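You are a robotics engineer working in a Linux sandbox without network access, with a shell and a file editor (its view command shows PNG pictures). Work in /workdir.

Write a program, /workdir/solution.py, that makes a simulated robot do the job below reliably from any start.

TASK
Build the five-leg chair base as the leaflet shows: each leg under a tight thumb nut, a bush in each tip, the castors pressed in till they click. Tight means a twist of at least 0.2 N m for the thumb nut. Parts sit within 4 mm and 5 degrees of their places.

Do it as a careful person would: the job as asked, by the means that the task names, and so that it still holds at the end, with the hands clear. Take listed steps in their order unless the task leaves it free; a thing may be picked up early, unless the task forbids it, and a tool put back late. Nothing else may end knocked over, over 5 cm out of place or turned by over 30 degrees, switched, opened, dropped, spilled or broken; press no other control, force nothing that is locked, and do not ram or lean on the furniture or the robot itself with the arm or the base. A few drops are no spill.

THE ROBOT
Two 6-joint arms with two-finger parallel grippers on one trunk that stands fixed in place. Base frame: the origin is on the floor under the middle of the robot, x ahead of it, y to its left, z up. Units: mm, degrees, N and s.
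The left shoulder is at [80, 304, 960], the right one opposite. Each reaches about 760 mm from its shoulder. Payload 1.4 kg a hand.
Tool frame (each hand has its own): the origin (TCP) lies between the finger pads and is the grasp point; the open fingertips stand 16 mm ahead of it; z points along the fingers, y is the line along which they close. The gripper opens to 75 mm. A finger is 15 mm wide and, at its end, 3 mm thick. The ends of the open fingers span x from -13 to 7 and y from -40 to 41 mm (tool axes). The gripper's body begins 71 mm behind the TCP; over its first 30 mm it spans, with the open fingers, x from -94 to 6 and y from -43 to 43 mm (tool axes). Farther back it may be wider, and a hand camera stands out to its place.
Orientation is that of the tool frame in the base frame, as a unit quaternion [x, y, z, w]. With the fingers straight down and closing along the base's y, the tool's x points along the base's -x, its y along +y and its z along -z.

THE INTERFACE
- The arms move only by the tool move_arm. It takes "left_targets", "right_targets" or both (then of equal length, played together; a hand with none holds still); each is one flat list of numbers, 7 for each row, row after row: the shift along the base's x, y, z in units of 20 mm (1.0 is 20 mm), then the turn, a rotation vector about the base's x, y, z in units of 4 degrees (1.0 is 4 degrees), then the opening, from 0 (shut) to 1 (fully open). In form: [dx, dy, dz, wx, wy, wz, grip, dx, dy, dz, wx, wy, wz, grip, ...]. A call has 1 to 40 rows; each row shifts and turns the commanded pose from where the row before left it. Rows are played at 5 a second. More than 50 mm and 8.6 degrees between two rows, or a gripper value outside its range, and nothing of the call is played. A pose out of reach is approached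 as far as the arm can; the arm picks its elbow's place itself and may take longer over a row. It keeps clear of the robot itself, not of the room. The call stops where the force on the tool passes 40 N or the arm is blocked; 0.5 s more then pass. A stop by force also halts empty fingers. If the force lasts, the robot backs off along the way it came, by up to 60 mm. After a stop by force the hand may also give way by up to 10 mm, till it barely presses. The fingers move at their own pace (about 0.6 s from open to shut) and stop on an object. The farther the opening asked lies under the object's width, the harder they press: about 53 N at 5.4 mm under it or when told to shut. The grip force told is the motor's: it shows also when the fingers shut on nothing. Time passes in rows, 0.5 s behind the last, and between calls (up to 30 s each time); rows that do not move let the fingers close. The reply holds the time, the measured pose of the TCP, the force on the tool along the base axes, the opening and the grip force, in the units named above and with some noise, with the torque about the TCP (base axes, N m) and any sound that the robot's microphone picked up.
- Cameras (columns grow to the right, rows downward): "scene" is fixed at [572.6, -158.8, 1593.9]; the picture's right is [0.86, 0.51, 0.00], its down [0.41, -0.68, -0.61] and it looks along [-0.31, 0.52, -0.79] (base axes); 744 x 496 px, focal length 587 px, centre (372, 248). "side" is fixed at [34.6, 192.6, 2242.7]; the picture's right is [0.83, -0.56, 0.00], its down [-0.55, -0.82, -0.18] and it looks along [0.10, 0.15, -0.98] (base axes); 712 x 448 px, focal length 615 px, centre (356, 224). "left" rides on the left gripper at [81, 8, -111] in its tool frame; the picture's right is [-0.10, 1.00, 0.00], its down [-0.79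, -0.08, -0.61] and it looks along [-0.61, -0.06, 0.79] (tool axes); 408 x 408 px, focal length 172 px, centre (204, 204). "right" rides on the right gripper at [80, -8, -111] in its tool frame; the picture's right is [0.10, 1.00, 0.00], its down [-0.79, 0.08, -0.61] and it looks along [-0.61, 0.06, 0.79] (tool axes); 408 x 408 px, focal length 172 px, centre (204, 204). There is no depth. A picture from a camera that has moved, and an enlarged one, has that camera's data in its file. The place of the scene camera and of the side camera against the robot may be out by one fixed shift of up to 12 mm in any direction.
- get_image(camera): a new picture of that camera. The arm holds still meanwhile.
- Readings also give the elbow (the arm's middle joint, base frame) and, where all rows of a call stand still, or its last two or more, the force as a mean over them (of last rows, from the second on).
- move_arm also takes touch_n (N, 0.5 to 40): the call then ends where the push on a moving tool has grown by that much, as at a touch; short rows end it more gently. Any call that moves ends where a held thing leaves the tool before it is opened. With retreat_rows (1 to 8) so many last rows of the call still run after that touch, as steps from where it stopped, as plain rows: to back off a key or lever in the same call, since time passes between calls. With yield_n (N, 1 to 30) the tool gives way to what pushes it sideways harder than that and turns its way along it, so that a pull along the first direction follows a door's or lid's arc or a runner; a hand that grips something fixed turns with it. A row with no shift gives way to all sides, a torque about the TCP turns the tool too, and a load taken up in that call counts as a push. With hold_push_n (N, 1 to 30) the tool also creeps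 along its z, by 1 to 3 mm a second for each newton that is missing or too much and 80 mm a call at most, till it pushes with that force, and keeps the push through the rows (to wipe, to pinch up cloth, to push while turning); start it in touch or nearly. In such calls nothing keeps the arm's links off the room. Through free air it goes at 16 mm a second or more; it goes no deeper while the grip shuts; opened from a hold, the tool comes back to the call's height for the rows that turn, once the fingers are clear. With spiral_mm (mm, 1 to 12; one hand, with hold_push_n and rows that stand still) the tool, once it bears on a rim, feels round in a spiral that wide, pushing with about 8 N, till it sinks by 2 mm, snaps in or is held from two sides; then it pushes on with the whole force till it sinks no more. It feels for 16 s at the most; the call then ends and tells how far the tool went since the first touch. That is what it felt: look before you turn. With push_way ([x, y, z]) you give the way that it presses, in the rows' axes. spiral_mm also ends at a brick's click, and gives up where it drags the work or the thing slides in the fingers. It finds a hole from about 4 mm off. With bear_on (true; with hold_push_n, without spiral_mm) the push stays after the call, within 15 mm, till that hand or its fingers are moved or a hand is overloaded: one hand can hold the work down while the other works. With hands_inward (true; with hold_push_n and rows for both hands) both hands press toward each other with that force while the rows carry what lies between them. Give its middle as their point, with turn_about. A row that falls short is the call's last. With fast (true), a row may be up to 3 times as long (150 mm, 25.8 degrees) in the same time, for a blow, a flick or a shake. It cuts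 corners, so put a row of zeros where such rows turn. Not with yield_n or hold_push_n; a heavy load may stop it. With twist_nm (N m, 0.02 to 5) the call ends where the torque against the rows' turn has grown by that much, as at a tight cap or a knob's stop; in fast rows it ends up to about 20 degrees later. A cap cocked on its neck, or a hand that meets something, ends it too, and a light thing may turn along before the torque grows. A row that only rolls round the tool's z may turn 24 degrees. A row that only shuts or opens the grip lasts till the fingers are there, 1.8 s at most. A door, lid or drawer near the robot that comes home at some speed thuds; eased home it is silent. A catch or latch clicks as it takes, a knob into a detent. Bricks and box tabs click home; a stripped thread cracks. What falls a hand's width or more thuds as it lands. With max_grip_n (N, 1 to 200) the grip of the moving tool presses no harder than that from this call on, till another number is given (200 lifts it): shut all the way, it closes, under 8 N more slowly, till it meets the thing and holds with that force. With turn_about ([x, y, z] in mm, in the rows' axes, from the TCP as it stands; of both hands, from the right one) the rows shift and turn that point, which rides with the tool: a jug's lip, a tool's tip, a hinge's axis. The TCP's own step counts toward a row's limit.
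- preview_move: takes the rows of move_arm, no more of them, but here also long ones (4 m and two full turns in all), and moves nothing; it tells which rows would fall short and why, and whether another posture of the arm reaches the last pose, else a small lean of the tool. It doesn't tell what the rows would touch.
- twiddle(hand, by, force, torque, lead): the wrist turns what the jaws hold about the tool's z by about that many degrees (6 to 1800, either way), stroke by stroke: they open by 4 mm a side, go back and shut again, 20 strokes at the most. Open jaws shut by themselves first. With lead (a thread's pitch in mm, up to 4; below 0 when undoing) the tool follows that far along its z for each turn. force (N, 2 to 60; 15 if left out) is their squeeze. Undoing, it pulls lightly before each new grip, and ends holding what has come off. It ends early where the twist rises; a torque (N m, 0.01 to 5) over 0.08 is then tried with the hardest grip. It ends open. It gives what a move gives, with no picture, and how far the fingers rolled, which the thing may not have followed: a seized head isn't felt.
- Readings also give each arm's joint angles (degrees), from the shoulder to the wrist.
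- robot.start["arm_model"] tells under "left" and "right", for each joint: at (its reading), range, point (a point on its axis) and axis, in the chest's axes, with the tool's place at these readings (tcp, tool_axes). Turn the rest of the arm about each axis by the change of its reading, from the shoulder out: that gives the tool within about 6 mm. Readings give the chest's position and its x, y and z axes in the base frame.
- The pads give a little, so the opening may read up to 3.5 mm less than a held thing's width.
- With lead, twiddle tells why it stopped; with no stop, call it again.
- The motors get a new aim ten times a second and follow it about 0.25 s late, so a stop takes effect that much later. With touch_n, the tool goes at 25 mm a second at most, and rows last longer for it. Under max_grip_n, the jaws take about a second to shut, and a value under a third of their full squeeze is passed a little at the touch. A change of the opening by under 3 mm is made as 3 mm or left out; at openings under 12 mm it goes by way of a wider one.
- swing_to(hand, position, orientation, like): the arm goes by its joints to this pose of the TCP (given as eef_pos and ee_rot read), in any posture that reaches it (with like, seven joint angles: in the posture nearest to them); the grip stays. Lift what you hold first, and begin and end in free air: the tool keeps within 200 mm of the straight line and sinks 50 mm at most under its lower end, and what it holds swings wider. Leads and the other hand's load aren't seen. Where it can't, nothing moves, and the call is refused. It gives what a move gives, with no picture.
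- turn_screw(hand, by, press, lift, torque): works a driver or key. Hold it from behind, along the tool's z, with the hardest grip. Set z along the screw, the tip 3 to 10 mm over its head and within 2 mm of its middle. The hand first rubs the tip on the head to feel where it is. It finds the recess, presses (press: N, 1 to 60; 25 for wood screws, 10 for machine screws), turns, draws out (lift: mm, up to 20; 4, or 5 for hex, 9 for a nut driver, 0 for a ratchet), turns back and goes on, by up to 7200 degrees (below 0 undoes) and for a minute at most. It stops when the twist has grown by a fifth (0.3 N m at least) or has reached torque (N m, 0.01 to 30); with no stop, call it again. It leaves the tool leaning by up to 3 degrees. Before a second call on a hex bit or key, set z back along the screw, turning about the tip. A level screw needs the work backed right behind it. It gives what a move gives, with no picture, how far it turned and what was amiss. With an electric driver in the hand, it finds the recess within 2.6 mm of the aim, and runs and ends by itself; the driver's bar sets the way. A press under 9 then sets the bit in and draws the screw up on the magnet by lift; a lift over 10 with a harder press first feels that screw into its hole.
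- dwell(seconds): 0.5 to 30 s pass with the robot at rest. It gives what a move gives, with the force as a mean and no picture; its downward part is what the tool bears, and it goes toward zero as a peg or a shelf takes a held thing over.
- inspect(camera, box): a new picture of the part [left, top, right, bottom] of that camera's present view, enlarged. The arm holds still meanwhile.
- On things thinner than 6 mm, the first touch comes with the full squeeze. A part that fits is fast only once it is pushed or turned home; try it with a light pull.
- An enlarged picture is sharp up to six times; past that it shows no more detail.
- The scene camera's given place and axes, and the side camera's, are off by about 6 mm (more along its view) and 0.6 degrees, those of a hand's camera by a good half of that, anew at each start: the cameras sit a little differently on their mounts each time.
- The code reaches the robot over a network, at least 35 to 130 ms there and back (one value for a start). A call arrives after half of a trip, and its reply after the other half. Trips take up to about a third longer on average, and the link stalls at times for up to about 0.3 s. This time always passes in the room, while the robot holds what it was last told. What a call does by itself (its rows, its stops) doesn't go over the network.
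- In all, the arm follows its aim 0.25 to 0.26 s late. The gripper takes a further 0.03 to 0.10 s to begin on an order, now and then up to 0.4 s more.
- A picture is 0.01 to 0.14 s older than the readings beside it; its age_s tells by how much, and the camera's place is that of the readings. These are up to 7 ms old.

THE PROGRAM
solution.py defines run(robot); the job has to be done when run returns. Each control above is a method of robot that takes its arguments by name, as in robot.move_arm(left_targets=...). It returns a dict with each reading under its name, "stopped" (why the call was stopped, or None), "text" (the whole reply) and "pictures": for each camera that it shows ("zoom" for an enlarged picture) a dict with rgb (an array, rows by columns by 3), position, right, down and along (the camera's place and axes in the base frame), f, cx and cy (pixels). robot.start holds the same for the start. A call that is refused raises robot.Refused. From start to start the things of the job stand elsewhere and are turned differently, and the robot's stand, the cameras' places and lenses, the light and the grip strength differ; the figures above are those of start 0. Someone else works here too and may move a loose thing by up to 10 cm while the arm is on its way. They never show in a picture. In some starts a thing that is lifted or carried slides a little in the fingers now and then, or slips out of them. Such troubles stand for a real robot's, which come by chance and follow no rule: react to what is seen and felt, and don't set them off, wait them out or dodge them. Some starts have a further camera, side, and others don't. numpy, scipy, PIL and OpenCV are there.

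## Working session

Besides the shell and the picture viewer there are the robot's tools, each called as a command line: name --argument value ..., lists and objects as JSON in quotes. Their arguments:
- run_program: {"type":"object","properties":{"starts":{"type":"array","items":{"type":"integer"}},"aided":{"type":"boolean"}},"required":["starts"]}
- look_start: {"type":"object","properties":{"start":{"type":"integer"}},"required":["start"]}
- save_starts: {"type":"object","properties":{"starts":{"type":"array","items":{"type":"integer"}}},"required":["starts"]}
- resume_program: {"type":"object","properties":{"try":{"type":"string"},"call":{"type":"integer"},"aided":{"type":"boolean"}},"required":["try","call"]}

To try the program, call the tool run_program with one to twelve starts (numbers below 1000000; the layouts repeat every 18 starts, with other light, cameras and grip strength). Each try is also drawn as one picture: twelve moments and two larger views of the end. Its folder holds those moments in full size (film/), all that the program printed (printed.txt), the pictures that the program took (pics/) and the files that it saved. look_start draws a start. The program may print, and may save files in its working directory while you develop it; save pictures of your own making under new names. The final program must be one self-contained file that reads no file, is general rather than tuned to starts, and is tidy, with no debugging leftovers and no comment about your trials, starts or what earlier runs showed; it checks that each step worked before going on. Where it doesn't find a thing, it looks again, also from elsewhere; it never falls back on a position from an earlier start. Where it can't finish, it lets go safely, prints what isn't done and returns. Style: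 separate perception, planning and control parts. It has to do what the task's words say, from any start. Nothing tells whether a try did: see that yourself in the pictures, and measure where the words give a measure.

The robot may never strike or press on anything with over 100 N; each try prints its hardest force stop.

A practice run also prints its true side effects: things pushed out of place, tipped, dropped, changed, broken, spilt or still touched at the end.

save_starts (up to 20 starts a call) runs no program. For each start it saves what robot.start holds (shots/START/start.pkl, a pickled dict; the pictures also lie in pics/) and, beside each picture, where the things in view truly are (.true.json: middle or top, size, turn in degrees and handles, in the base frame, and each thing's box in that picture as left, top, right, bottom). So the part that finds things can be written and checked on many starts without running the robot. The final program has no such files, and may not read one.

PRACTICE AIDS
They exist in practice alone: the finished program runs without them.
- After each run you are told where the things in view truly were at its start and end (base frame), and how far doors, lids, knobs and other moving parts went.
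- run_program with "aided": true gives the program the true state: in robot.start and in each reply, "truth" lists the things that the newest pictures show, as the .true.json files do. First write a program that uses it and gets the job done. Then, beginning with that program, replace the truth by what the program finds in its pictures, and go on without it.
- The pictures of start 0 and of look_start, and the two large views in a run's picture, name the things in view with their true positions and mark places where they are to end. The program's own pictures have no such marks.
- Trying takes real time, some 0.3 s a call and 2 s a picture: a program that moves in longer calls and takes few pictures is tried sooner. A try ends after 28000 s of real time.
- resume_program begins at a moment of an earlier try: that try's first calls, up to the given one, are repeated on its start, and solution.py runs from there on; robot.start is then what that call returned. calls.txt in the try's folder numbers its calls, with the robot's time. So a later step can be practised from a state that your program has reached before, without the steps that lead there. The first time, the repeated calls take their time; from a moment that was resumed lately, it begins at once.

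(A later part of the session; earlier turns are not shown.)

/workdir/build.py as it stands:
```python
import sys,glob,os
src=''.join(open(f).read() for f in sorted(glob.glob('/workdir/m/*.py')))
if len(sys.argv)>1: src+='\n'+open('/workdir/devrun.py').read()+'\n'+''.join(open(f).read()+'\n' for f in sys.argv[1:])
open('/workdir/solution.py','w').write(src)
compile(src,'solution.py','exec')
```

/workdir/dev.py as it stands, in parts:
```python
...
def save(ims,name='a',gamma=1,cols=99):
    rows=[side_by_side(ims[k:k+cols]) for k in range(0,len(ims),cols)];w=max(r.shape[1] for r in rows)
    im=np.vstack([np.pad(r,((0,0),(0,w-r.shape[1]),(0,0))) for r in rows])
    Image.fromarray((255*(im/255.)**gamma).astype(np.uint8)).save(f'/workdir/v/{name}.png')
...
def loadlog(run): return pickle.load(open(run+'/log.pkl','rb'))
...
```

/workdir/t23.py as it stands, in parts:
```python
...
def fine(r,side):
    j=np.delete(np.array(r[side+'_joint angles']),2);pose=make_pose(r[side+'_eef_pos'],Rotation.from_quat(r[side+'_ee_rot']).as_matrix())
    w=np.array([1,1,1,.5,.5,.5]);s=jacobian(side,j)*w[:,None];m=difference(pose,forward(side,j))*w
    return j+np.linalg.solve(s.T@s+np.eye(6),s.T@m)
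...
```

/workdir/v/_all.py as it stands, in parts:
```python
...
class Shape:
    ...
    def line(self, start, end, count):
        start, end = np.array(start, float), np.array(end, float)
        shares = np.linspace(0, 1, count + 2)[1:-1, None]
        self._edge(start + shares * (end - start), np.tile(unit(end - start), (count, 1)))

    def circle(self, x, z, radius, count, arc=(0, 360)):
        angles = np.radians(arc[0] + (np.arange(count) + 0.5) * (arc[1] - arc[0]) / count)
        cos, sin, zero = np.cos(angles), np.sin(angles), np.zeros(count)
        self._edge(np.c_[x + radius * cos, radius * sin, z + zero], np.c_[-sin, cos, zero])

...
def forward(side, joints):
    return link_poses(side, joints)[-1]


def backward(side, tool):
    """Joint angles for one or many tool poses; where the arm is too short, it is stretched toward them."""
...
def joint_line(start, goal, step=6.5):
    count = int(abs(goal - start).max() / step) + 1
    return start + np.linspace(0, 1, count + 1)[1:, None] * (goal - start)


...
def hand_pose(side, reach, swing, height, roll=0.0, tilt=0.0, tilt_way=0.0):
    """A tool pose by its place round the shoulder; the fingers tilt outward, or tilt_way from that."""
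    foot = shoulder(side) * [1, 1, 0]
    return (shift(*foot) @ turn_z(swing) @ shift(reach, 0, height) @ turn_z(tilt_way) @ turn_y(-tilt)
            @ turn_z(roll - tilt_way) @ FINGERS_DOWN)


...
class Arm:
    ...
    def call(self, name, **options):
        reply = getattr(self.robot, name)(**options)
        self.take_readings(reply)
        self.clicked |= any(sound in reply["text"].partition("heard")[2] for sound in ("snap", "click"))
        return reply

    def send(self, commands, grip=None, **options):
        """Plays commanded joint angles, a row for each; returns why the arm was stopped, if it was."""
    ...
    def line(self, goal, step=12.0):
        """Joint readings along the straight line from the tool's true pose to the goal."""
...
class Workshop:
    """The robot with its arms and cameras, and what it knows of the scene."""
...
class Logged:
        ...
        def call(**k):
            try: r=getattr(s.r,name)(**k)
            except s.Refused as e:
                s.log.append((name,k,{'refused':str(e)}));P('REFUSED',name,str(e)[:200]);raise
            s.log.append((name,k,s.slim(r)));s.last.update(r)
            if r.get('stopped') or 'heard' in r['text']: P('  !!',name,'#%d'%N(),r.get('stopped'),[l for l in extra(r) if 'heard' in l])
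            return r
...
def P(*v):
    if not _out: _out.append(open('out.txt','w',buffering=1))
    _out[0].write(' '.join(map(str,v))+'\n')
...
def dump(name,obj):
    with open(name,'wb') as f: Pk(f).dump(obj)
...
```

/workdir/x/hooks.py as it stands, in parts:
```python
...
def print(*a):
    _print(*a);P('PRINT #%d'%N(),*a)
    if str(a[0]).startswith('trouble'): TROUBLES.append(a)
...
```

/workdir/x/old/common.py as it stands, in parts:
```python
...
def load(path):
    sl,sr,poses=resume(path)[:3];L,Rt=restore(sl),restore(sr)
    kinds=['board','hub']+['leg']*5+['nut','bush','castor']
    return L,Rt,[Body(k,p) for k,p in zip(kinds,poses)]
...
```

```bash
cd /workdir && cat > t25.py <<'E'
from t23 import *
np.set_printoptions(precision=2,suppress=True,linewidth=250,sign=' ',floatmode='fixed')
L=loadlog('runs/'+sys.argv[1]);s='left'
a,b=int(sys.argv[2]),int(sys.argv[3])
for n in range(a,b+1):
    name,k,r=L[n]
    if s+'_joint angles' in r: print(n,name[:7],'t',r['time_s'],fine(r,s),np.delete(r[s+'_joint angles'],2),r[s+'_eef_pos'],r[s+'_contact_force'])
    else: print(n,name,list(r.keys())[:5])
print(L[188][2]['text']);print(L[189][2]['text'])
E
python t25.py 034_start52 184 222
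```

```text
184 move_ar t 322.1 [ 19.87  51.58  61.39  58.80  89.30 -17.32] [ 19.90  51.60  61.40  58.80  89.30 -17.30] [504.5, 151.1, 839.7] [2.6, 0.9, -1.0]
185 move_ar t 323.3 [ 19.89  51.68  61.21  59.43  89.29 -17.28] [ 19.90  51.70  61.20  59.40  89.30 -17.30] [502.6, 151.6, 839.8] [-8.8, 3.8, -3.4]
186 move_ar t 324.5 [ 19.79  51.66  61.20  59.42  89.32 -17.31] [ 19.80  51.70  61.20  59.40  89.30 -17.30] [503.0, 152.4, 840.0] [-6.0, 3.4, -4.0]
187 move_ar t 325.8 [ 19.59  51.67  61.23  59.38  89.41 -17.30] [ 19.60  51.60  61.20  59.40  89.40 -17.30] [503.6, 154.2, 839.8] [-4.5, 2.2, -2.9]
188 move_ar t 327.0 [ 19.16  51.76  60.10  59.83  89.42 -17.29] [ 19.20  51.80  60.10  59.80  89.40 -17.30] [507.9, 156.4, 843.9] [-9.8, 4.7, -3.1]
189 get_image ['stopped', 'text', 'taken', 'truth', 'pictures']
190 inspect ['stopped', 'text', '4.63 times; it has an f, cx and cy of its own', 'truth', 'pictures']
191 inspect ['stopped', 'text', '6.00 times; it has an f, cx and cy of its own', 'truth', 'pictures']
192 move_ar t 329.0 [ 19.71  51.77  59.89  59.91  89.39 -17.30] [ 19.70  51.80  59.90  59.90  89.40 -17.30] [507.1, 151.8, 844.7] [-7.5, 1.3, -2.8]
193 move_ar t 330.2 [ 19.94  51.74  59.91  59.98  89.88 -17.29] [ 19.90  51.70  59.90  60.00  89.90 -17.30] [506.7, 151.5, 845.0] [-8.1, 2.2, -3.7]
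194 move_ar t 331.5 [ 19.78  51.73  59.92  59.79  89.51 -17.32] [ 19.80  51.70  59.90  59.80  89.50 -17.30] [507.5, 151.5, 844.9] [-3.6, 2.8, -2.6]
195 move_ar t 332.7 [ 19.46  51.72  59.90  59.60  89.30 -17.31] [ 19.50  51.70  59.90  59.60  89.30 -17.30] [509.0, 153.1, 845.0] [-3.6, 1.6, -3.2]
196 move_ar t 333.9 [ 19.59  51.74  59.91  60.19  89.60 -17.31] [ 19.60  51.70  59.90  60.20  89.60 -17.30] [506.5, 153.8, 844.9] [-2.3, 1.0, -2.3]
197 move_ar t 335.2 [ 19.55  51.68  60.01  59.52  89.69 -17.29] [ 19.50  51.70  60.00  59.50  89.70 -17.30] [509.0, 153.5, 844.9] [0.4, -0.3, -2.3]
198 move_ar t 336.4 [ 19.56  51.73  59.93  60.12  90.07 -17.29] [ 19.50  51.70  59.90  60.10  90.10 -17.30] [507.2, 155.2, 845.0] [-1.8, 1.6, -2.7]
199 get_image ['stopped', 'text', 'taken', 'truth', 'pictures']
200 inspect ['stopped', 'text', '4.63 times; it has an f, cx and cy of its own', 'truth', 'pictures']
201 inspect ['stopped', 'text', '6.00 times; it has an f, cx and cy of its own', 'truth', 'pictures']
202 move_ar t 338.7 [ 19.40  51.53  61.00  59.44  89.59 -17.39] [ 19.40  51.60  61.00  59.40  89.60 -17.40] [505.4, 155.8, 841.9] [10.4, -4.8, -1.0]
203 move_ar t 340.3 [ 19.57  52.42  61.09  59.48  89.70 -17.31] [ 19.60  52.40  61.10  59.50  89.70 -17.30] [502.7, 155.6, 834.6] [-8.3, 3.3, 2.7]
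204 move_ar t 341.6 [ 19.58  52.04  61.63  59.01  89.52 -17.30] [ 19.60  52.00  61.60  59.00  89.50 -17.30] [502.6, 155.0, 835.2] [12.2, -3.4, 3.2]
205 move_ar t 342.8 [ 19.59  51.99  61.61  59.01  89.70 -17.30] [ 19.60  52.00  61.60  59.00  89.70 -17.30] [502.9, 155.3, 835.7] [6.7, -2.7, -2.4]
206 get_image ['stopped', 'text', 'taken', 'truth', 'pictures']
207 inspect ['stopped', 'text', '4.63 times; it has an f, cx and cy of its own', 'truth', 'pictures']
208 inspect ['stopped', 'text', '6.00 times; it has an f, cx and cy of its own', 'truth', 'pictures']
209 move_ar t 344.9 [ 19.60  51.93  61.64  59.02  89.70 -17.30] [ 19.60  51.90  61.60  59.00  89.70 -17.30] [502.8, 155.3, 836.0] [4.6, -1.1, -3.7]
210 move_ar t 346.5 [ 19.60  51.52  61.66  59.14  89.70 -17.30] [ 19.60  51.50  61.60  59.10  89.70 -17.30] [503.1, 155.2, 839.2] [7.0, -2.4, -3.7]
211 move_ar t 347.8 [ 19.45  51.65  61.72  59.21  89.53 -17.31] [ 19.50  51.60  61.70  59.20  89.50 -17.30] [502.5, 156.2, 837.9] [-5.3, 1.9, -3.1]
212 move_ar t 349.1 [ 19.38  51.53  61.91  58.65  89.42 -17.40] [ 19.40  51.60  61.90  58.60  89.40 -17.40] [504.2, 155.9, 837.9] [5.7, -1.7, -0.8]
213 get_image ['stopped', 'text', 'taken', 'truth', 'pictures']
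214 inspect ['stopped', 'text', '4.61 times; it has an f, cx and cy of its own', 'truth', 'pictures']
215 inspect ['stopped', 'text', '6.00 times; it has an f, cx and cy of its own', 'truth', 'pictures']
216 move_ar t 351.1 [ 19.39  51.51  62.03  58.82  89.60 -17.42] [ 19.40  51.50  62.00  58.80  89.60 -17.40] [503.1, 156.8, 837.6] [9.2, -3.2, -0.2]
217 move_ar t 352.3 [ 19.32  51.47  62.72  57.73  89.72 -17.41] [ 19.30  51.50  62.70  57.70  89.70 -17.40] [504.6, 157.2, 834.9] [8.6, -2.7, -0.8]
218 move_ar t 353.6 [ 19.35  51.57  62.60  57.82  89.68 -17.40] [ 19.30  51.60  62.60  57.80  89.70 -17.40] [504.5, 156.9, 834.6] [-1.5, 0.9, -3.2]
219 move_ar t 354.8 [ 19.39  51.57  62.57  57.79  89.70 -17.41] [ 19.40  51.60  62.60  57.80  89.70 -17.40] [504.7, 156.5, 834.8] [-0.4, 0.2, -2.9]
220 move_ar t 356.1 [ 19.38  51.62  62.48  57.88  89.70 -17.41] [ 19.40  51.60  62.50  57.90  89.70 -17.40] [504.7, 156.6, 834.8] [-4.5, 1.8, -3.1]
221 move_ar t 357.3 [ 19.39  51.60  62.49  57.90  89.70 -17.41] [ 19.40  51.60  62.50  57.90  89.70 -17.40] [504.6, 156.6, 834.9] [-5.7, 1.9, -2.9]
222 move_ar t 358.5 [ 19.41  51.61  62.45  57.95  89.69 -17.40] [ 19.40  51.60  62.50  58.00  89.70 -17.40] [504.5, 156.4, 835.0] [-6.1, 2.7, -3.2]
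time_s: 327.0
left_eef_pos: [507.9, 156.4, 843.9]
left_ee_rot: [0.312, 0.947, -0.006, 0.072]
left_contact_force: [-9.8, 4.7, -3.1]
left_moment: [-0.02, 0.01, -0.05]
left_grip_width: 24.4
left_finger_force: 56.9
left_joint angles: [19.2, 51.8, 0.0, 60.1, 59.8, 89.4, -17.3]
left_elbow: [275.1, 225.1, 1123.1]
right_eef_pos: [186.5, -500.3, 1011.7]
right_ee_rot: [0.443, 0.896, -0.022, 0.035]
right_contact_force: [-0.5, -1.0, -0.1]
right_moment: [0.01, -0.01, 0.01]
right_grip_width: 75.0
right_finger_force: 0.1
right_joint angles: [-56.9, -2.1, 0.0, 98.8, 78.6, 90.2, -4.2]
right_elbow: [66.1, -309.1, 1224.0]
left joints allow a turn about the tool's z of: [100.0, -140.0]
chest position: [0.2, 0.0, 959.9]
chest axes: [[1.0, 0.0, 0.0], [0.0, 1.0, 0.0], [0.0, 0.0, 1.0]]
taken
```

```bash
cd /workdir && cat devrun.py; cat x/s1.py | head -30; cat exp4.py | head -60
```

```text
import pickle,time,traceback,re,os,io
np.set_printoptions(precision=2,suppress=True,linewidth=250)
cv2.setNumThreads(1)
BASE=0
class Logged:
    def __init__(s,robot):
        s.r=robot;s.start=robot.start;s.Refused=robot.Refused;s.log=[('start',{},s.slim(robot.start))];s.last=dict(robot.start)
    def slim(s,r):
        r=dict(r)
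        if 'pictures' in r: r['pictures']={k:{a:b for a,b in dict(p).items() if a!='rgb'} for k,p in r['pictures'].items()}
        return r
    def __getattr__(s,name):
        if name.startswith('_'): raise AttributeError(name)
        def call(**k):
            try: r=getattr(s.r,name)(**k)
            except s.Refused as e:
                s.log.append((name,k,{'refused':str(e)}));P('REFUSED',name,str(e)[:200]);raise
            s.log.append((name,k,s.slim(r)));s.last.update(r)
            if r.get('stopped') or 'heard' in r['text']: P('  !!',name,'#%d'%N(),r.get('stopped'),[l for l in extra(r) if 'heard' in l])
            return r
        return call
_out=[]
def P(*v):
    if not _out: _out.append(open('out.txt','w',buffering=1))
    _out[0].write(' '.join(map(str,v))+'\n')
def N(): return BASE+len(R.log)-1
def extra(r): return [l for l in r['text'].split('\n') if not re.match(r'(left_|right_|chest|time_s)',l)]
class Pk(pickle.Pickler):
    def persistent_id(s,o):
        if isinstance(o,type) and globals().get(o.__name__) is o and o.__module__==Body.__module__: return 'c:'+o.__name__
        if isinstance(o,Logged): return 'r:'
        if isinstance(o,Shape):
            for k,v in SHAPES.items():
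                if v is o: return 's:'+k
        if isinstance(o,Relief): return 'n:'
class Un(pickle.Unpickler):
    def persistent_load(s,p): return {'c':lambda:globals()[p[2:]],'r':lambda:globals().get('R'),'s':lambda:SHAPES[p[2:]],'n':lambda:None}[p[0]]()
def dump(name,obj):
    with open(name,'wb') as f: Pk(f).dump(obj)
def undump(name): return Un(open(name,'rb')).load()
def checkpoint(W): dump('ck_%d.pkl'%N(),W);P('CK',N(),'t%.0f'%R.last['time_s'],'cpu%.0f'%time.process_time())
def restore(run,n):
    global BASE
    import glob
    BASE=n;W=undump(glob.glob(f'/workdir/runs/{run}_*/ck_{n}.pkl')[0]);W.scene.settle();return W
def overlay(view,bodies,scale=1,screens=(),mask=False):
    im=view.rgb.copy()
    if mask: im[view.hidden>0]=(im[view.hidden>0]*.7+np.array([0,50,0])).astype(np.uint8)
    im=cv2.resize(im,None,fx=scale,fy=scale,interpolation=cv2.INTER_CUBIC);S=[s for b in list(bodies)+list(screens) for s in b.solids()]
    col={'board':(0,255,255),'hub':(255,0,255),'leg':(0,255,0),'nut':(255,0,0),'bush':(0,0,255),'castor':(255,255,0)}
    for b in bodies:
        Q,_=visible_edges(view,b,S)
        for u in view.project(transform(b.pose,Q))*scale-.5: cv2.circle(im,(int(u[0]*16),int(u[1]*16)),14,col.get(b.kind,(255,0,0)),-1,cv2.LINE_AA,4)
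    return im
def side_by_side(ims):
    h=max(i.shape[0] for i in ims);return np.hstack([np.pad(i,((0,h-i.shape[0]),(0,0),(0,0))) for i in ims])
def snap(tag,views,bodies): cv2.imwrite(f'o{N():04d}_{tag}.jpg',side_by_side([overlay(v,bodies) for v in views])[...,::-1])
def after(cls,name):
    def deco(f):
        old=getattr(cls,name) if cls else globals()[name]
        def new(*a,**k):
            r=old(*a,**k);f(r,*a,**k);return r
        setattr(cls,name,new) if cls else globals().__setitem__(name,new)
    return deco
def run(robot):
    global R
    R=Logged(robot)
    try: main(R)
    except Exception: P(traceback.format_exc());print(traceback.format_exc()[-400:])
    finally: pickle.dump(R.log,open('log.pkl','wb'));P('END t%.0f cpu%.0f'%(R.last['time_s'],time.process_time()))
_fc=find_camera
def find_camera(view,bodies,*a):
    p=view.camera.pose;f=_fc(view,bodies,*a);P('cam #%d %.2f'%(N(),f.support()),sum(f.seen.values()),difference(view.camera.pose,p));return f
@after(None,'find_hub')
def _(r,*a,**k): P('hub %.2f'%r[1].support(),r[1].seen[r[0]],r[0].position)
@after(None,'find_board')
def _(r,*a,**k): P('board %.2f'%r[1].support(),r[0].position,heading(r[0].pose[:3,0]))
def main(R):
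    W=Workshop(R);W.get_ready()
    for a in W.arms.values(): P(a.errors.values)
    checkpoint(W);out=[]
    for c,V in W.tile_views(W.tiles(),380.):
        out.append((c,[dict(rgb=v.rgb,f=v.focal,cx=v.centre[0],cy=v.centre[1],pose=v.camera.pose,hidden=v.hidden) for v in V]))
    dump('tiles.pkl',(W,out));checkpoint(W)
def run(robot):
    x=X(robot);a='left';out=open('out.txt','w');P=lambda *v:print(*v,file=out)
    q0=ik(a,np.array([430,230,880]),pose(-10));jgo(x,a,q0,rest=3)
    d=np.array([.5,1,1,1,1,1])
    rng=np.random.default_rng(0)
    for amp,n,h in[(1.6,10,1),(1.6,20,1),(1.6,10,2)]:
      for k in range(5):
        q=q0+rng.uniform(-1,1,6);A=np.array([.5,1.4,-1.1,1,1,1])*amp;jplay(x,a,[q])
        jplay(x,a,[q+A*(1-i//h/n*.8)*(-1)**(i//h) for i in range(n*h)]+[q]*2);P('dither',amp,n,h,qr(x,a)-q,x.read(a)[0]-fk(a,q)[0])
    for n in (2,6,14):
      for k in range(5):
        jgo(x,a,q0-4*d,rest=1);jplay(x,a,[q0-4*d+4*d*s/n for s in range(1,n+1)]+[q0]*2);P('approach',n,qr(x,a)-q0,x.read(a)[0])
    x.call('dwell',seconds=10);P('after dwell',qr(x,a)-q0)
    p0=fk(a,q0)[0];R=pose(-10)
    for n in (3,8):
      for k in range(4):
        x.go(a,p0+[0,0,25],R,rest=1);x.go(a,p0,R,n=n,rest=2);P('down',n,qr(x,a)-q0,x.read(a)[0]-p0)
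    x.save()
```

```bash
cd /workdir && cat > x/j1.py <<'E'
def main(R):
    W=Workshop(R);arm=W.arms['left'];out=[]
    q0=backward('left',hand_pose('left',440,-15,900,tilt=3))
    def play(tag,rows):
        arm.send(np.array(rows));out.append((tag,np.array(rows),arm.joints.copy(),R.last['time_s'],arm.force.copy()))
    def dwell(tag,s):
        arm.call('dwell',seconds=s);out.append((tag,None,arm.joints.copy(),R.last['time_s'],arm.force.copy()))
    play('go',list(joint_line(arm.joints,q0))+[q0]*2);dwell('go',2)
    d=np.array([.5,1.3,-1,1,1,1.])
    for x in np.r_[np.arange(0,2.5,.08),np.arange(2.5,-2.5,-.08),np.arange(-2.5,2.5,.08)]: play('ramp',[q0+d*x])
    for j in range(6):
        e=np.eye(6)[j]
        for s in(1,-1):
            play('home',[q0-s*4*e]*2+[q0]*2)
            play('step%d'%j,[q0+s*4*e]);dwell('step%d'%j,.5);dwell('step%d'%j,.5);dwell('step%d'%j,3)
    for j in (3,4,0,2):
        e=np.eye(6)[j]
        for k in (1,-1,1.5,-1.5,2,-2,3,-3):
            q=arm.joints+[0,-.3,0,0,0,0]
            play('kick%d'%j,[q,q+k*e,q]);dwell('kick%d'%j,.5);dwell('kick%d'%j,1)
    pickle.dump((q0,out),open('j1.pkl','wb'))
E
python build.py x/j1.py
```

```text
(no output)
```

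run_program --starts '[52,36,42]'

```text
start 52: the program ran to its end; ended at 367 s after 316 calls; force stops 0; side effects: none; picture: runs/035_start52/film.png
truly, at the start (base frame, mm): base hub middle [540.0, 150.0, 779.0], turned -90.0 degrees; base leg middle [395.0, 494.0, 760.0], turned -90.0 degrees; castor bush middle [375.0, -160.0, 760.0], turned -90.0 degrees; base leg middle [468.0, 473.0, 760.0], turned 95.0 degrees; castor bush middle [429.0, -142.0, 760.0], turned 43.0 degrees; base leg middle [523.0, 494.0, 760.0], turned -90.0 degrees; castor bush middle [530.0, -186.0, 760.0], turned 94.0 degrees; base leg middle [587.0, 494.0, 760.0], turned -90.0 degrees; castor bush middle [694.0, -83.0, 760.0], turned 91.0 degrees; base leg middle [651.0, 494.0, 760.0], turned -90.0 degrees; castor bush middle [653.0, -129.0, 760.0], turned 178.0 degrees; thumb nut middle [375.0, -100.0, 757.0], turned -90.0 degrees; braked castor middle [499.0, -370.0, 762.0], turned -131.0 degrees; thumb nut middle [437.0, -80.0, 757.0], turned 22.0 degrees; braked castor middle [466.0, -230.0, 788.0], turned 0.0 degrees; thumb nut middle [517.0, -95.0, 757.0], turned -58.0 degrees
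truly, at the end (base frame, mm): base hub middle [540.0, 150.0, 779.0], turned -90.0 degrees; base leg middle [395.0, 494.0, 760.0], turned -90.0 degrees; castor bush middle [375.0, -160.0, 760.0], turned -90.0 degrees; base leg middle [468.0, 473.0, 760.0], turned 95.0 degrees; castor bush middle [429.0, -142.0, 760.0], turned 43.0 degrees; base leg middle [523.0, 494.0, 760.0], turned -90.0 degrees; castor bush middle [530.0, -186.0, 760.0], turned 94.0 degrees; base leg middle [587.0, 494.0, 760.0], turned -90.0 degrees; castor bush middle [694.0, -83.0, 760.0], turned 91.0 degrees; base leg middle [651.0, 494.0, 760.0], turned -90.0 degrees; castor bush middle [653.0, -129.0, 760.0], turned 178.0 degrees; thumb nut middle [375.0, -100.0, 757.0], turned -90.0 degrees; braked castor middle [499.0, -370.0, 762.0], turned -131.0 degrees; thumb nut middle [437.0, -80.0, 757.0], turned 22.0 degrees; braked castor middle [466.0, -230.0, 788.0], turned 0.0 degrees; thumb nut middle [517.0, -95.0, 757.0], turned -58.0 degrees

start 36: the program ran to its end; ended at 354 s after 316 calls; force stops 0; side effects: none; picture: runs/035_start36/film.png
truly, at the start (base frame, mm): base hub middle [241.0, 523.0, 779.0], turned -45.0 degrees; base leg middle [-105.0, 664.0, 760.0], turned -45.0 degrees; castor bush middle [343.0, 187.0, 760.0], turned -45.0 degrees; base leg middle [-74.0, 743.0, 760.0], turned -40.0 degrees; castor bush middle [467.0, 316.0, 760.0], turned -121.0 degrees; base leg middle [-15.0, 755.0, 760.0], turned -45.0 degrees; castor bush middle [441.0, 258.0, 760.0], turned -156.0 degrees; base leg middle [30.0, 800.0, 760.0], turned -45.0 degrees; castor bush middle [555.0, 477.0, 760.0], turned 115.0 degrees; base leg middle [76.0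, 845.0, 760.0], turned -45.0 degrees; castor bush middle [462.0, 378.0, 760.0], turned 104.0 degrees; thumb nut middle [301.0, 230.0, 757.0], turned -45.0 degrees; braked castor middle [383.0, 83.0, 773.0], turned 125.0 degrees; thumb nut middle [354.0, 283.0, 757.0], turned -45.0 degrees; braked castor middle [457.0, 202.0, 788.0], turned 45.0 degrees; thumb nut middle [408.0, 337.0, 757.0], turned -45.0 degrees
truly, at the end (base frame, mm): base hub middle [241.0, 523.0, 779.0], turned -45.0 degrees; base leg middle [-105.0, 664.0, 760.0], turned -45.0 degrees; castor bush middle [343.0, 187.0, 760.0], turned -45.0 degrees; base leg middle [-74.0, 743.0, 760.0], turned -40.0 degrees; castor bush middle [467.0, 316.0, 760.0], turned -121.0 degrees; base leg middle [-15.0, 755.0, 760.0], turned -45.0 degrees; castor bush middle [441.0, 258.0, 760.0], turned -156.0 degrees; base leg middle [30.0, 800.0, 760.0], turned -45.0 degrees; castor bush middle [555.0, 477.0, 760.0], turned 115.0 degrees; base leg middle [76.0, 845.0, 760.0], turned -45.0 degrees; castor bush middle [462.0, 378.0, 760.0], turned 104.0 degrees; thumb nut middle [301.0, 230.0, 757.0], turned -45.0 degrees; braked castor middle [383.0, 83.0, 773.0], turned 125.0 degrees; thumb nut middle [354.0, 283.0, 757.0], turned -45.0 degrees; braked castor middle [457.0, 202.0, 788.0], turned 45.0 degrees; thumb nut middle [408.0, 337.0, 757.0], turned -45.0 degrees

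start 42: the program ran to its end; ended at 367 s after 316 calls; force stops 0; side effects: none; picture: runs/035_start42/film.png
truly, at the start (base frame, mm): base hub middle [490.0, 250.0, 779.0], turned -90.0 degrees; base leg middle [345.0, 594.0, 760.0], turned -90.0 degrees; castor bush middle [325.0, -60.0, 760.0], turned -90.0 degrees; base leg middle [409.0, 594.0, 760.0], turned -90.0 degrees; castor bush middle [660.0, -149.0, 760.0], turned 172.0 degrees; base leg middle [473.0, 594.0, 760.0], turned -90.0 degrees; castor bush middle [429.0, -74.0, 760.0], turned 45.0 degrees; base leg middle [537.0, 594.0, 760.0], turned -90.0 degrees; castor bush middle [553.0, -60.0, 760.0], turned -90.0 degrees; base leg middle [601.0, 594.0, 760.0], turned -90.0 degrees; castor bush middle [511.0, -72.0, 760.0], turned -23.0 degrees; thumb nut middle [325.0, 0.0, 757.0], turned -90.0 degrees; braked castor middle [296.0, -175.0, 773.0], turned 5.0 degrees; thumb nut middle [411.0, 16.0, 757.0], turned -17.0 degrees; braked castor middle [416.0, -130.0, 788.0], turned 0.0 degrees; thumb nut middle [462.0, 4.0, 757.0], turned 40.0 degrees
truly, at the end (base frame, mm): base hub middle [490.0, 250.0, 779.0], turned -90.0 degrees; base leg middle [345.0, 594.0, 760.0], turned -90.0 degrees; castor bush middle [325.0, -60.0, 760.0], turned -90.0 degrees; base leg middle [409.0, 594.0, 760.0], turned -90.0 degrees; castor bush middle [660.0, -149.0, 760.0], turned 172.0 degrees; base leg middle [473.0, 594.0, 760.0], turned -90.0 degrees; castor bush middle [429.0, -74.0, 760.0], turned 45.0 degrees; base leg middle [537.0, 594.0, 760.0], turned -90.0 degrees; castor bush middle [553.0, -60.0, 760.0], turned -90.0 degrees; base leg middle [601.0, 594.0,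 760.0], turned -90.0 degrees; castor bush middle [511.0, -72.0, 760.0], turned -23.0 degrees; thumb nut middle [325.0, 0.0, 757.0], turned -90.0 degrees; braked castor middle [296.0, -175.0, 773.0], turned 5.0 degrees; thumb nut middle [411.0, 16.0, 757.0], turned -17.0 degrees; braked castor middle [416.0, -130.0, 788.0], turned 0.0 degrees; thumb nut middle [462.0, 4.0, 757.0], turned 40.0 degrees
```

```bash
cd /workdir && cat > plot.py <<'E'
import numpy as np,cv2
from PIL import Image
COL=[(220,0,0),(0,140,0),(0,0,230),(200,120,0),(150,0,150),(0,150,150),(0,0,0),(120,120,120)]
def panel(series,title='',xr=None,yr=None,w=330,h=260,line=True):
    X=np.concatenate([np.ravel(s[0]) for s in series]);Y=np.concatenate([np.ravel(s[1]) for s in series])
    xr=xr or (X.min(),X.max()+1e-9);yr=yr or (Y.min(),Y.max()+1e-9)
    im=np.full((h,w,3),255,np.uint8)
    f=lambda x,y:(int(30+(w-36)*(x-xr[0])/(xr[1]-xr[0])),int(h-18-(h-36)*(y-yr[0])/(yr[1]-yr[0])))
    for r,ax in((xr,0),(yr,1)):
        span=r[1]-r[0];st=10**np.floor(np.log10(span/2.5));st*=5 if span/st>15 else 2 if span/st>8 else 1
        for v in np.arange(np.ceil(r[0]/st)*st,r[1]+1e-9,st):
            a,b=(f(v,yr[0]),f(v,yr[1])) if ax==0 else (f(xr[0],v),f(xr[1],v))
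            cv2.line(im,a,b,(170,170,170) if abs(v)<1e-9 else (228,228,228));cv2.putText(im,'%g'%round(v,3),(a[0]-8,h-4) if ax==0 else (0,a[1]+4),0,.35,(0,0,0))
    for k,(x,y) in enumerate(series):
        p=[f(a,b) for a,b in zip(x,y)]
        for i,u in enumerate(p):
            cv2.circle(im,u,1 if line else 2,COL[k%8],-1)
            if line and i: cv2.line(im,p[i-1],u,COL[k%8],1,cv2.LINE_AA)
    cv2.putText(im,title,(34,13),0,.45,(0,0,0));return im
def show(ims,cols,name='a'):
    while len(ims)%cols: ims=ims+[np.full_like(ims[0],255)]
    Image.fromarray(np.vstack([np.hstack(ims[k:k+cols]) for k in range(0,len(ims),cols)])).save(f'/workdir/v/{name}.png')
E
cat > t26.py <<'E'
from plot import *
import pickle
np.set_printoptions(precision=2,suppress=True,linewidth=250,sign=' ',floatmode='fixed')
D=[pickle.load(open(f'runs/035_start{s}/j1.pkl','rb')) for s in (52,36,42)]
ims=[]
for j in range(6):
    S=[]
    for q0,out in D:
        r=[(c[-1][j]-q0[j],c[-1][j]-q[j]) for tag,c,q,t,F in out if tag=='ramp'];S.append(np.array(r).T)
    ims.append(panel(S,'J%d offset vs cmd'%(j+1),w=520,h=380))
show(ims,3)
for q0,out in D:
    print(q0)
    for j in range(6):
        print('step',j,np.array([q[j]-q0[j] for tag,c,q,t,F in out if tag=='step%d'%j]))
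    for j in (3,4,0,2):
        s=[]
        for i,(tag,c,q,t,F) in enumerate(out):
            if tag=='kick%d'%j and c is not None: s.append('%+.1f:'%(c[1]-c[0])[j]+','.join('%.2f'%(out[i+k][2][j]-c[0][j]) for k in range(3)))
        print('kick',j,*s)
E
python t26.py
```

```text
[15.00 49.01 52.67 75.31 90.00 -0.00]
step 0 [ 3.50  3.90  3.90  3.90 -3.66 -3.99 -3.99 -3.98]
step 1 [ 2.60  2.67  2.67  2.72 -2.97 -3.50 -3.48 -3.52]
step 2 [ 3.00  3.29  3.31  3.32 -3.06 -3.37 -3.37 -3.45]
step 3 [ 3.12  3.99  3.99  4.02 -2.92 -3.98 -3.99 -4.00]
step 4 [ 2.78  3.30  3.30  3.29 -2.68 -3.49 -3.50 -3.52]
step 5 [ 2.60  3.50  3.50  3.50 -2.41 -3.30 -3.30 -3.30]
kick 3 +1.0:-0.04,-0.02,-0.01 -1.0:-0.12,-0.11,-0.11 +1.5:0.20,0.16,0.17 -1.5:-0.69,-0.68,-0.66 +2.0:-0.03,-0.25,-0.24 -2.0:-0.92,-0.90,-0.89 +3.0:0.60,0.18,0.19 -3.0:-1.20,-0.92,-0.90
kick 4 +1.0:0.00,0.00,0.00 -1.0:-0.00,-0.00,-0.00 +1.5:0.18,0.20,0.20 -1.5:-0.10,-0.10,-0.10 +2.0:0.29,0.29,0.29 -2.0:-0.30,-0.27,-0.27 +3.0:0.68,0.59,0.59 -3.0:-0.73,-0.70,-0.70
kick 0 +1.0:0.27,0.25,0.26 -1.0:-0.07,-0.04,-0.05 +1.5:0.27,0.24,0.23 -1.5:-0.41,-0.26,-0.25 +2.0:0.46,0.18,0.18 -2.0:-0.52,-0.28,-0.27 +3.0:0.68,0.20,0.20 -3.0:-0.47,-0.02,-0.02
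kick 2 +1.0:0.00,0.00,0.00 -1.0:0.01,-0.01,-0.01 +1.5:0.92,0.91,0.90 -1.5:0.10,0.19,0.21 +2.0:1.12,1.11,1.11 -2.0:-0.07,-0.09,-0.09 +3.0:0.68,0.68,0.60 -3.0:-0.07,-0.05,-0.06
[15.00 49.01 52.67 75.31 90.00 -0.00]
step 0 [ 3.71  4.05  4.05  4.05 -3.58 -3.91 -3.91 -3.90]
step 1 [ 3.31  3.35  3.36  3.39 -2.67 -3.23 -3.23 -3.28]
step 2 [ 3.35  3.34  3.35  3.44 -2.66 -2.86 -2.87 -2.94]
step 3 [ 2.23  2.95  2.95  2.98 -3.08 -4.01 -4.04 -4.09]
step 4 [ 2.30  3.30  3.30  3.31 -2.62 -3.40 -3.40 -3.38]
step 5 [ 2.99  3.40  3.40  3.40 -2.60 -3.50 -3.50 -3.49]
kick 3 +1.0:0.09,0.04,-0.01 -1.0:-0.22,-0.19,-0.19 +1.5:0.18,0.18,0.18 -1.5:-0.38,-0.36,-0.35 +2.0:0.04,0.04,0.06 -2.0:-0.28,-0.17,-0.16 +3.0:0.63,0.19,0.16 -3.0:-0.73,-0.56,-0.51
kick 4 +1.0:0.02,0.02,0.02 -1.0:-0.01,0.00,0.00 +1.5:0.07,-0.00,-0.00 -1.5:-0.10,-0.09,-0.09 +2.0:0.27,0.27,0.26 -2.0:-0.35,-0.30,-0.30 +3.0:0.73,0.65,0.65 -3.0:-0.72,-0.70,-0.69
kick 0 +1.0:0.01,-0.03,-0.02 -1.0:-0.08,-0.05,-0.06 +1.5:0.14,0.08,0.08 -1.5:-0.20,-0.17,-0.16 +2.0:0.45,0.38,0.42 -2.0:-0.49,-0.45,-0.43 +3.0:0.50,0.13,0.13 -3.0:-0.78,-0.42,-0.39
kick 2 +1.0:0.78,0.81,0.80 -1.0:0.31,0.62,0.63 +1.5:0.77,0.72,0.70 -1.5:0.52,0.88,0.92 +2.0:1.25,1.24,1.23 -2.0:0.04,-0.00,0.01 +3.0:1.95,1.94,1.91 -3.0:-0.49,-0.47,-0.46
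[15.00 49.01 52.67 75.31 90.00 -0.00]
step 0 [ 3.78  4.08  4.08  4.08 -3.61 -3.96 -3.96 -3.96]
step 1 [ 1.87  1.99  2.00  2.00 -2.82 -3.31 -3.30 -3.33]
step 2 [ 3.51  3.89  3.91  4.00 -1.83 -1.87 -1.93 -1.99]
step 3 [ 2.56  3.63  3.63  3.68 -2.58 -3.37 -3.37 -3.38]
step 4 [ 2.80  3.19  3.19  3.21 -2.61 -3.39 -3.39 -3.39]
step 5 [ 2.92  3.51  3.51  3.51 -2.80 -3.59 -3.60 -3.60]
kick 3 +1.0:-0.00,-0.00,0.01 -1.0:-0.36,-0.31,-0.31 +1.5:-0.05,-0.10,-0.13 -1.5:-0.45,-0.38,-0.40 +2.0:0.13,-0.11,-0.11 -2.0:-0.57,-0.55,-0.54 +3.0:0.58,0.54,0.54 -3.0:-1.09,-0.83,-0.82
kick 4 +1.0:0.00,-0.07,-0.07 -1.0:-0.13,-0.13,-0.13 +1.5:0.12,0.10,0.10 -1.5:-0.21,-0.20,-0.20 +2.0:0.11,0.11,0.11 -2.0:-0.51,-0.49,-0.42 +3.0:0.51,0.41,0.41 -3.0:-0.66,-0.48,-0.48
kick 0 +1.0:0.08,0.07,0.06 -1.0:-0.17,-0.14,-0.14 +1.5:0.10,0.10,0.09 -1.5:-0.41,-0.39,-0.38 +2.0:0.44,0.24,0.23 -2.0:-0.51,-0.24,-0.22 +3.0:0.62,0.17,0.17 -3.0:-0.79,-0.35,-0.34
kick 2 +1.0:0.39,0.38,0.37 -1.0:0.54,0.51,0.55 +1.5:0.87,0.86,0.88 -1.5:0.69,0.70,0.70 +2.0:1.01,1.00,1.00 -2.0:0.46,0.70,0.74 +3.0:1.04,1.06,1.02 -3.0:-0.30,-0.25,-0.24
```

View /workdir/v/a.png

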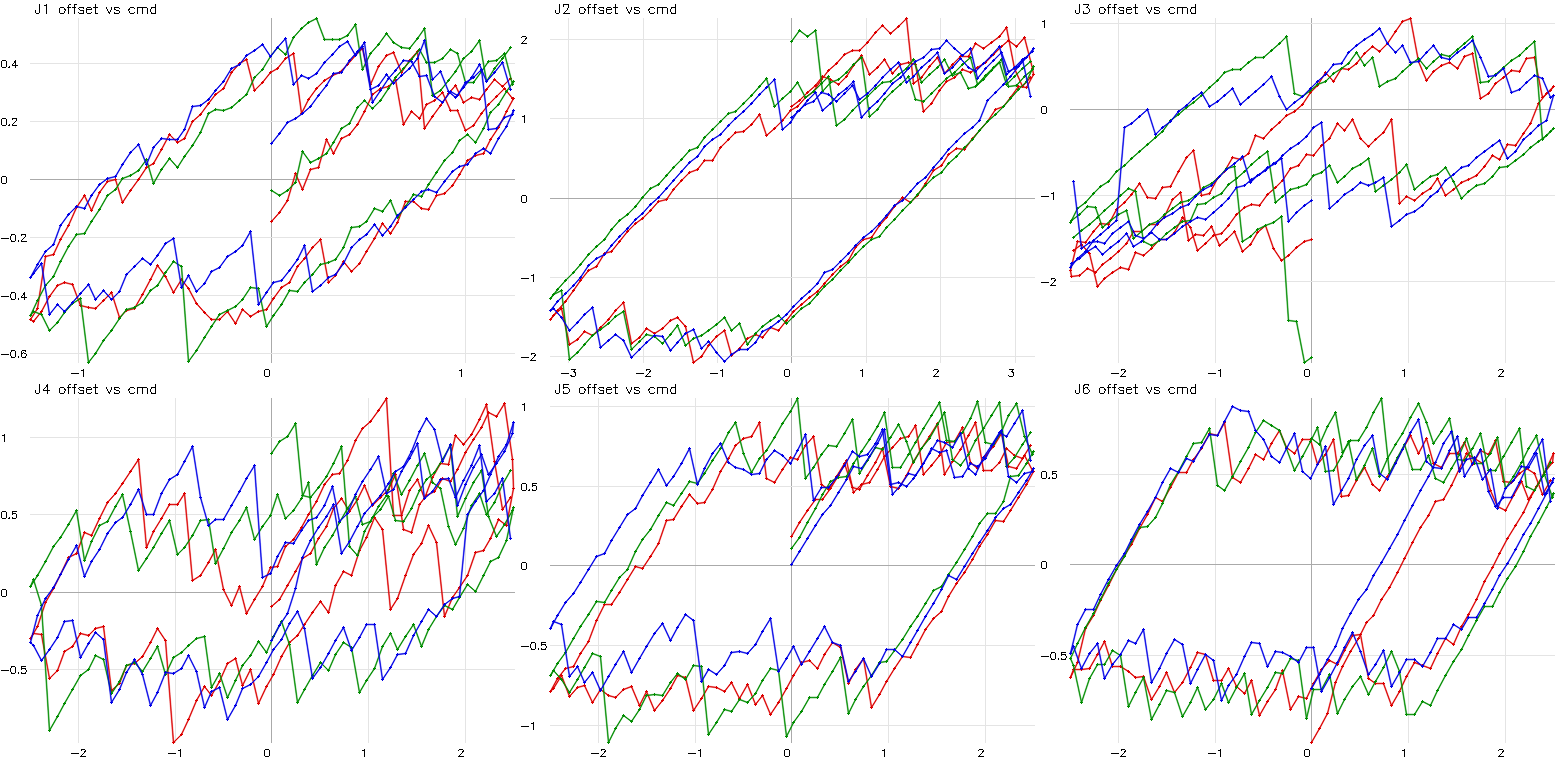

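```bash
cd /workdir && cat > t27.py <<'E'
from plot import *
import pickle
D=[pickle.load(open(f'runs/035_start{s}/j1.pkl','rb')) for s in (52,36,42)]
ims=[]
for q0,out in D:
    r=[(c[-1]-q0,q-q0,F) for tag,c,q,t,F in out if tag=='ramp'];C,Q,F=map(np.array,zip(*r));n=np.arange(len(C))
    ims.append(panel([(n,Q[:,j]) for j in (0,1,2,3)]+[(n,C[:,3])],'q J1 red J2 green J3 blue J4 orange, cmd',w=900,h=330))
    ims.append(panel([(n,F[:,j]) for j in range(3)],'F',w=700,h=330))
ims=[np.hstack(ims[k:k+2]) for k in (0,2,4)]
show(ims,1)
E
python t27.py
```

```text
(no output)
```

View /workdir/v/a.png

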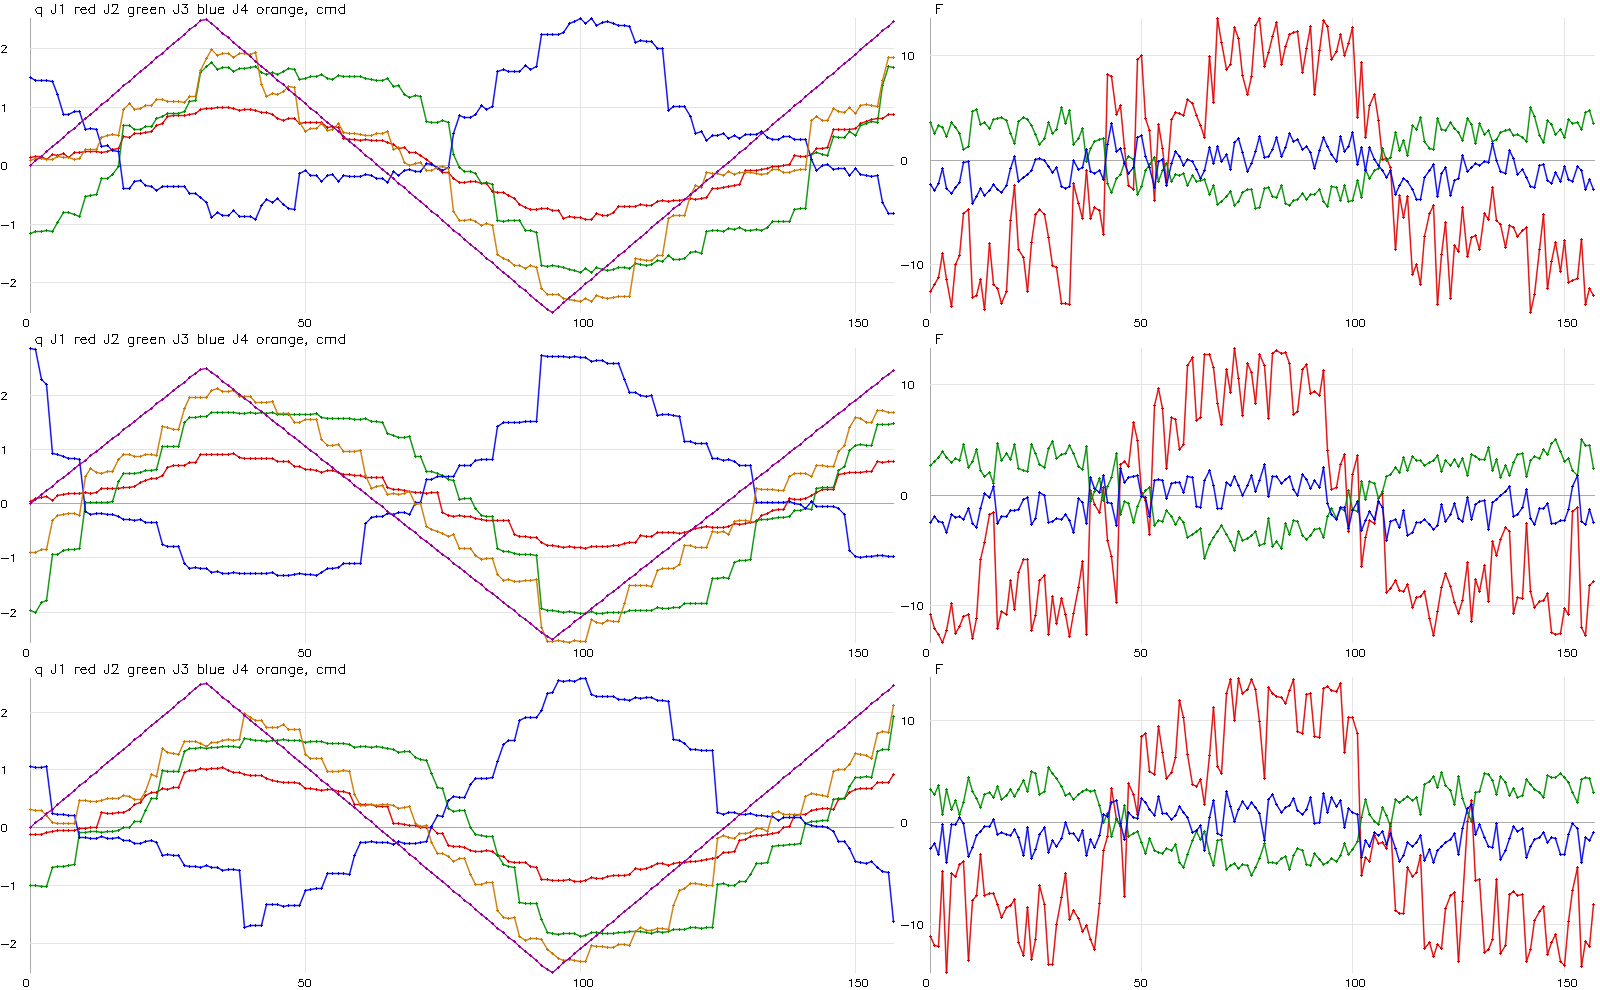

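```bash
cd /workdir && grep -l "approach" runs/0[01]*/out.txt | head; f=$(grep -l "^approach" runs/0[01]*/out.txt | head -1); cat $f | cut -c1-150; grep -l spiral *.py src/* x/old/* m_033/* 2>/dev/null; ls x/old
```

```text
runs/009_start4/out.txt
dither 1.6 10 1 [-0.09 -0.55  0.34  0.21  0.09  0.04] [-1.7   1.18  2.33]
dither 1.6 10 1 [-0.08 -0.02 -0.17 -0.01  0.06  0.11] [1.03 0.43 0.71]
dither 1.6 10 1 [-0.18  0.93  0.15 -0.11  0.09 -0.1 ] [-1.31  1.83 -6.41]
dither 1.6 10 1 [ 0.2   0.15  0.21 -0.07  0.16 -0.26] [-1.08 -0.48 -1.75]
dither 1.6 10 1 [-0.06  0.18 -0.01 -0.12  0.14  0.13] [ 0.38  0.6  -1.18]
dither 1.6 20 1 [-0.09  0.15  0.14  0.01  0.2   0.  ] [-0.74  1.32 -1.42]
dither 1.6 20 1 [ 0.04 -0.45  0.12 -0.1  -0.   -0.07] [ 0.42 -0.28  2.26]
dither 1.6 20 1 [-0.13  0.53  0.37 -0.25  0.23 -0.06] [-1.25  1.84 -4.8 ]
dither 1.6 20 1 [ 0.12 -0.17  0.71 -0.41 -0.14 -0.04] [-1.93 -0.8  -1.77]
dither 1.6 20 1 [-0.09  0.75  0.55 -0.45  0.02  0.04] [-1.82  0.96 -6.95]
dither 1.6 10 2 [-0.1  -0.1   1.07 -0.55  0.03 -0.03] [-2.8   1.26 -3.64]
dither 1.6 10 2 [-0.03 -0.2   0.68 -0.28 -0.03  0.03] [-2.02  0.42 -1.32]
dither 1.6 10 2 [ 0.01  0.23  0.46 -0.15  0.08 -0.04] [-2.07  0.57 -3.13]
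dither 1.6 10 2 [-0.08  0.05  0.17 -0.08 -0.12 -0.08] [-0.54  0.35 -0.98]
dither 1.6 10 2 [-0.05  0.08  0.5  -0.23 -0.02 -0.11] [-1.69  0.67 -2.39]
approach 2 [-0.21 -1.33 -0.06 -0.72 -0.5  -0.53] [435.1 229.4 888.1]
approach 2 [-0.35 -1.   -0.64 -0.48 -0.61 -0.66] [436.7 229.8 888.3]
approach 2 [-0.3  -1.29 -0.53 -0.32 -0.73 -0.73] [435.7 229.4 889.8]
approach 2 [-0.23 -1.59  0.12 -0.42 -0.52 -0.78] [433.3 230.  889.2]
approach 2 [-0.02 -1.35  0.02 -0.91 -0.59 -0.34] [435.2 227.7 887.8]
approach 6 [-0.2  -1.23 -0.66 -0.47 -0.58 -0.29] [436.8 228.6 889.8]
approach 6 [-0.3  -1.5  -0.12 -0.84 -0.47 -0.5 ] [436.2 229.9 889.3]
approach 6 [-0.26 -1.33 -0.6  -0.31 -0.6  -0.69] [436.1 229.4 890.3]
approach 6 [-0.21 -1.22 -0.64 -0.61 -0.58 -0.41] [437.3 228.7 889.6]
approach 6 [-0.29 -0.92 -1.12 -0.22 -0.71 -0.49] [437.7 228.8 889.7]
approach 14 [-0.32 -1.4  -0.33 -0.61 -0.48 -0.52] [436.2 230.  889.6]
approach 14 [-0.27 -1.24 -0.75 -0.61 -0.68 -0.58] [437.9 228.8 890.1]
approach 14 [-0.3  -1.09 -0.66 -0.36 -0.49 -0.39] [436.4 229.7 889. ]
approach 14 [-0.29 -1.23 -0.49 -0.62 -0.48 -0.5 ] [436.8 229.7 889.1]
approach 14 [-0.3  -1.21 -0.39 -0.52 -0.61 -0.5 ] [435.8 229.5 888.7]
after dwell [-0.22 -1.13 -0.28 -0.48 -0.63 -0.53]
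down 3 [-0.18 -1.04 -1.11  0.83 -0.57 -0.5 ] [ 3.4 -0.7 11.1]
down 3 [-0.17 -1.14 -0.8   0.73 -0.58 -0.49] [ 2.4 -0.6 10.5]
down 3 [-0.15 -1.   -1.07  0.98 -0.59 -0.36] [ 2.5 -0.9 10.8]
down 3 [ 0.02 -1.   -0.57  0.59 -0.6  -0.19] [ 1.4 -2.   8.7]
down 8 [-0.03 -0.99 -1.    0.89 -0.59 -0.23] [ 2.3 -1.8 10.4]
down 8 [ 0.04 -0.9  -1.45  1.15 -0.46 -0.17] [ 3.3 -2.1 11.7]
down 8 [ 0.06 -0.83 -1.28  1.02 -0.47 -0.15] [ 2.9 -2.2 10.5]
down 8 [-0.04 -0.92 -1.24  1.08 -0.47 -0.14] [ 2.7 -1.5 11. ]
common.py
e1.py
e10.py
e2.py
e3.py
e4.py
e5.py
e6.py
e7.py
e8.py
e9.py
```

```bash
cd /workdir && cat > x/j2.py <<'E'
def main(R):
    W=Workshop(R);arm=W.arms['left']
    np.set_printoptions(precision=2,suppress=True,linewidth=250,sign=' ',floatmode='fixed')
    q0=backward('left',hand_pose('left',440,-15,900,tilt=3))
    def pr(tag): P(tag,arm.joints-q0,R.last['left_eef_pos'],arm.force.round())
    arm.send(np.array(list(joint_line(arm.joints,q0))+[q0]*2))
    d=np.array([.5,1,1,1,1,1.])
    for rep in range(2):
        arm.send(np.array([q0-4*d]*2+[q0-4*d*(1-k/8) for k in range(1,9)]+[q0]));pr('approach')
        for k in range(4): arm.call('dwell',seconds=.7);pr('dwell')
        for k in range(8): arm.send(q0[None]);pr('zero')
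        for k in range(3): arm.send(np.array([q0]*20));pr('zero20')
    for step in (.004,.0004):
        for way in (1,-1):
            for k in range(5): arm.call('move_arm',left_targets=[0,way*step,0,0,0,way*step,1]*40)
            arm.send(np.array([q0-4*d]*2+[q0-4*d*(1-k/8) for k in range(1,9)]+[q0]*2));pr('tiny %g'%(step*way))
    e=np.eye(6)[5]
    for k in range(8): arm.send(np.array([q0+10*e,q0+20*e,q0+10*e,q0,q0]));pr('roll')
    for k in range(8):
        goal=forward('left',q0-4*d);arm.call('swing_to',hand='left',position=goal[:3,3].tolist(),orientation=Rotation.from_matrix(goal[:3,:3]).as_quat().tolist())
        goal=forward('left',q0);t=R.last['time_s'];arm.call('swing_to',hand='left',position=goal[:3,3].tolist(),orientation=Rotation.from_matrix(goal[:3,:3]).as_quat().tolist());t=R.last['time_s']-t;arm.call('dwell',seconds=.5);pr('swing %.1f'%t)
E
python build.py x/j2.py
```

```text
(no output)
```

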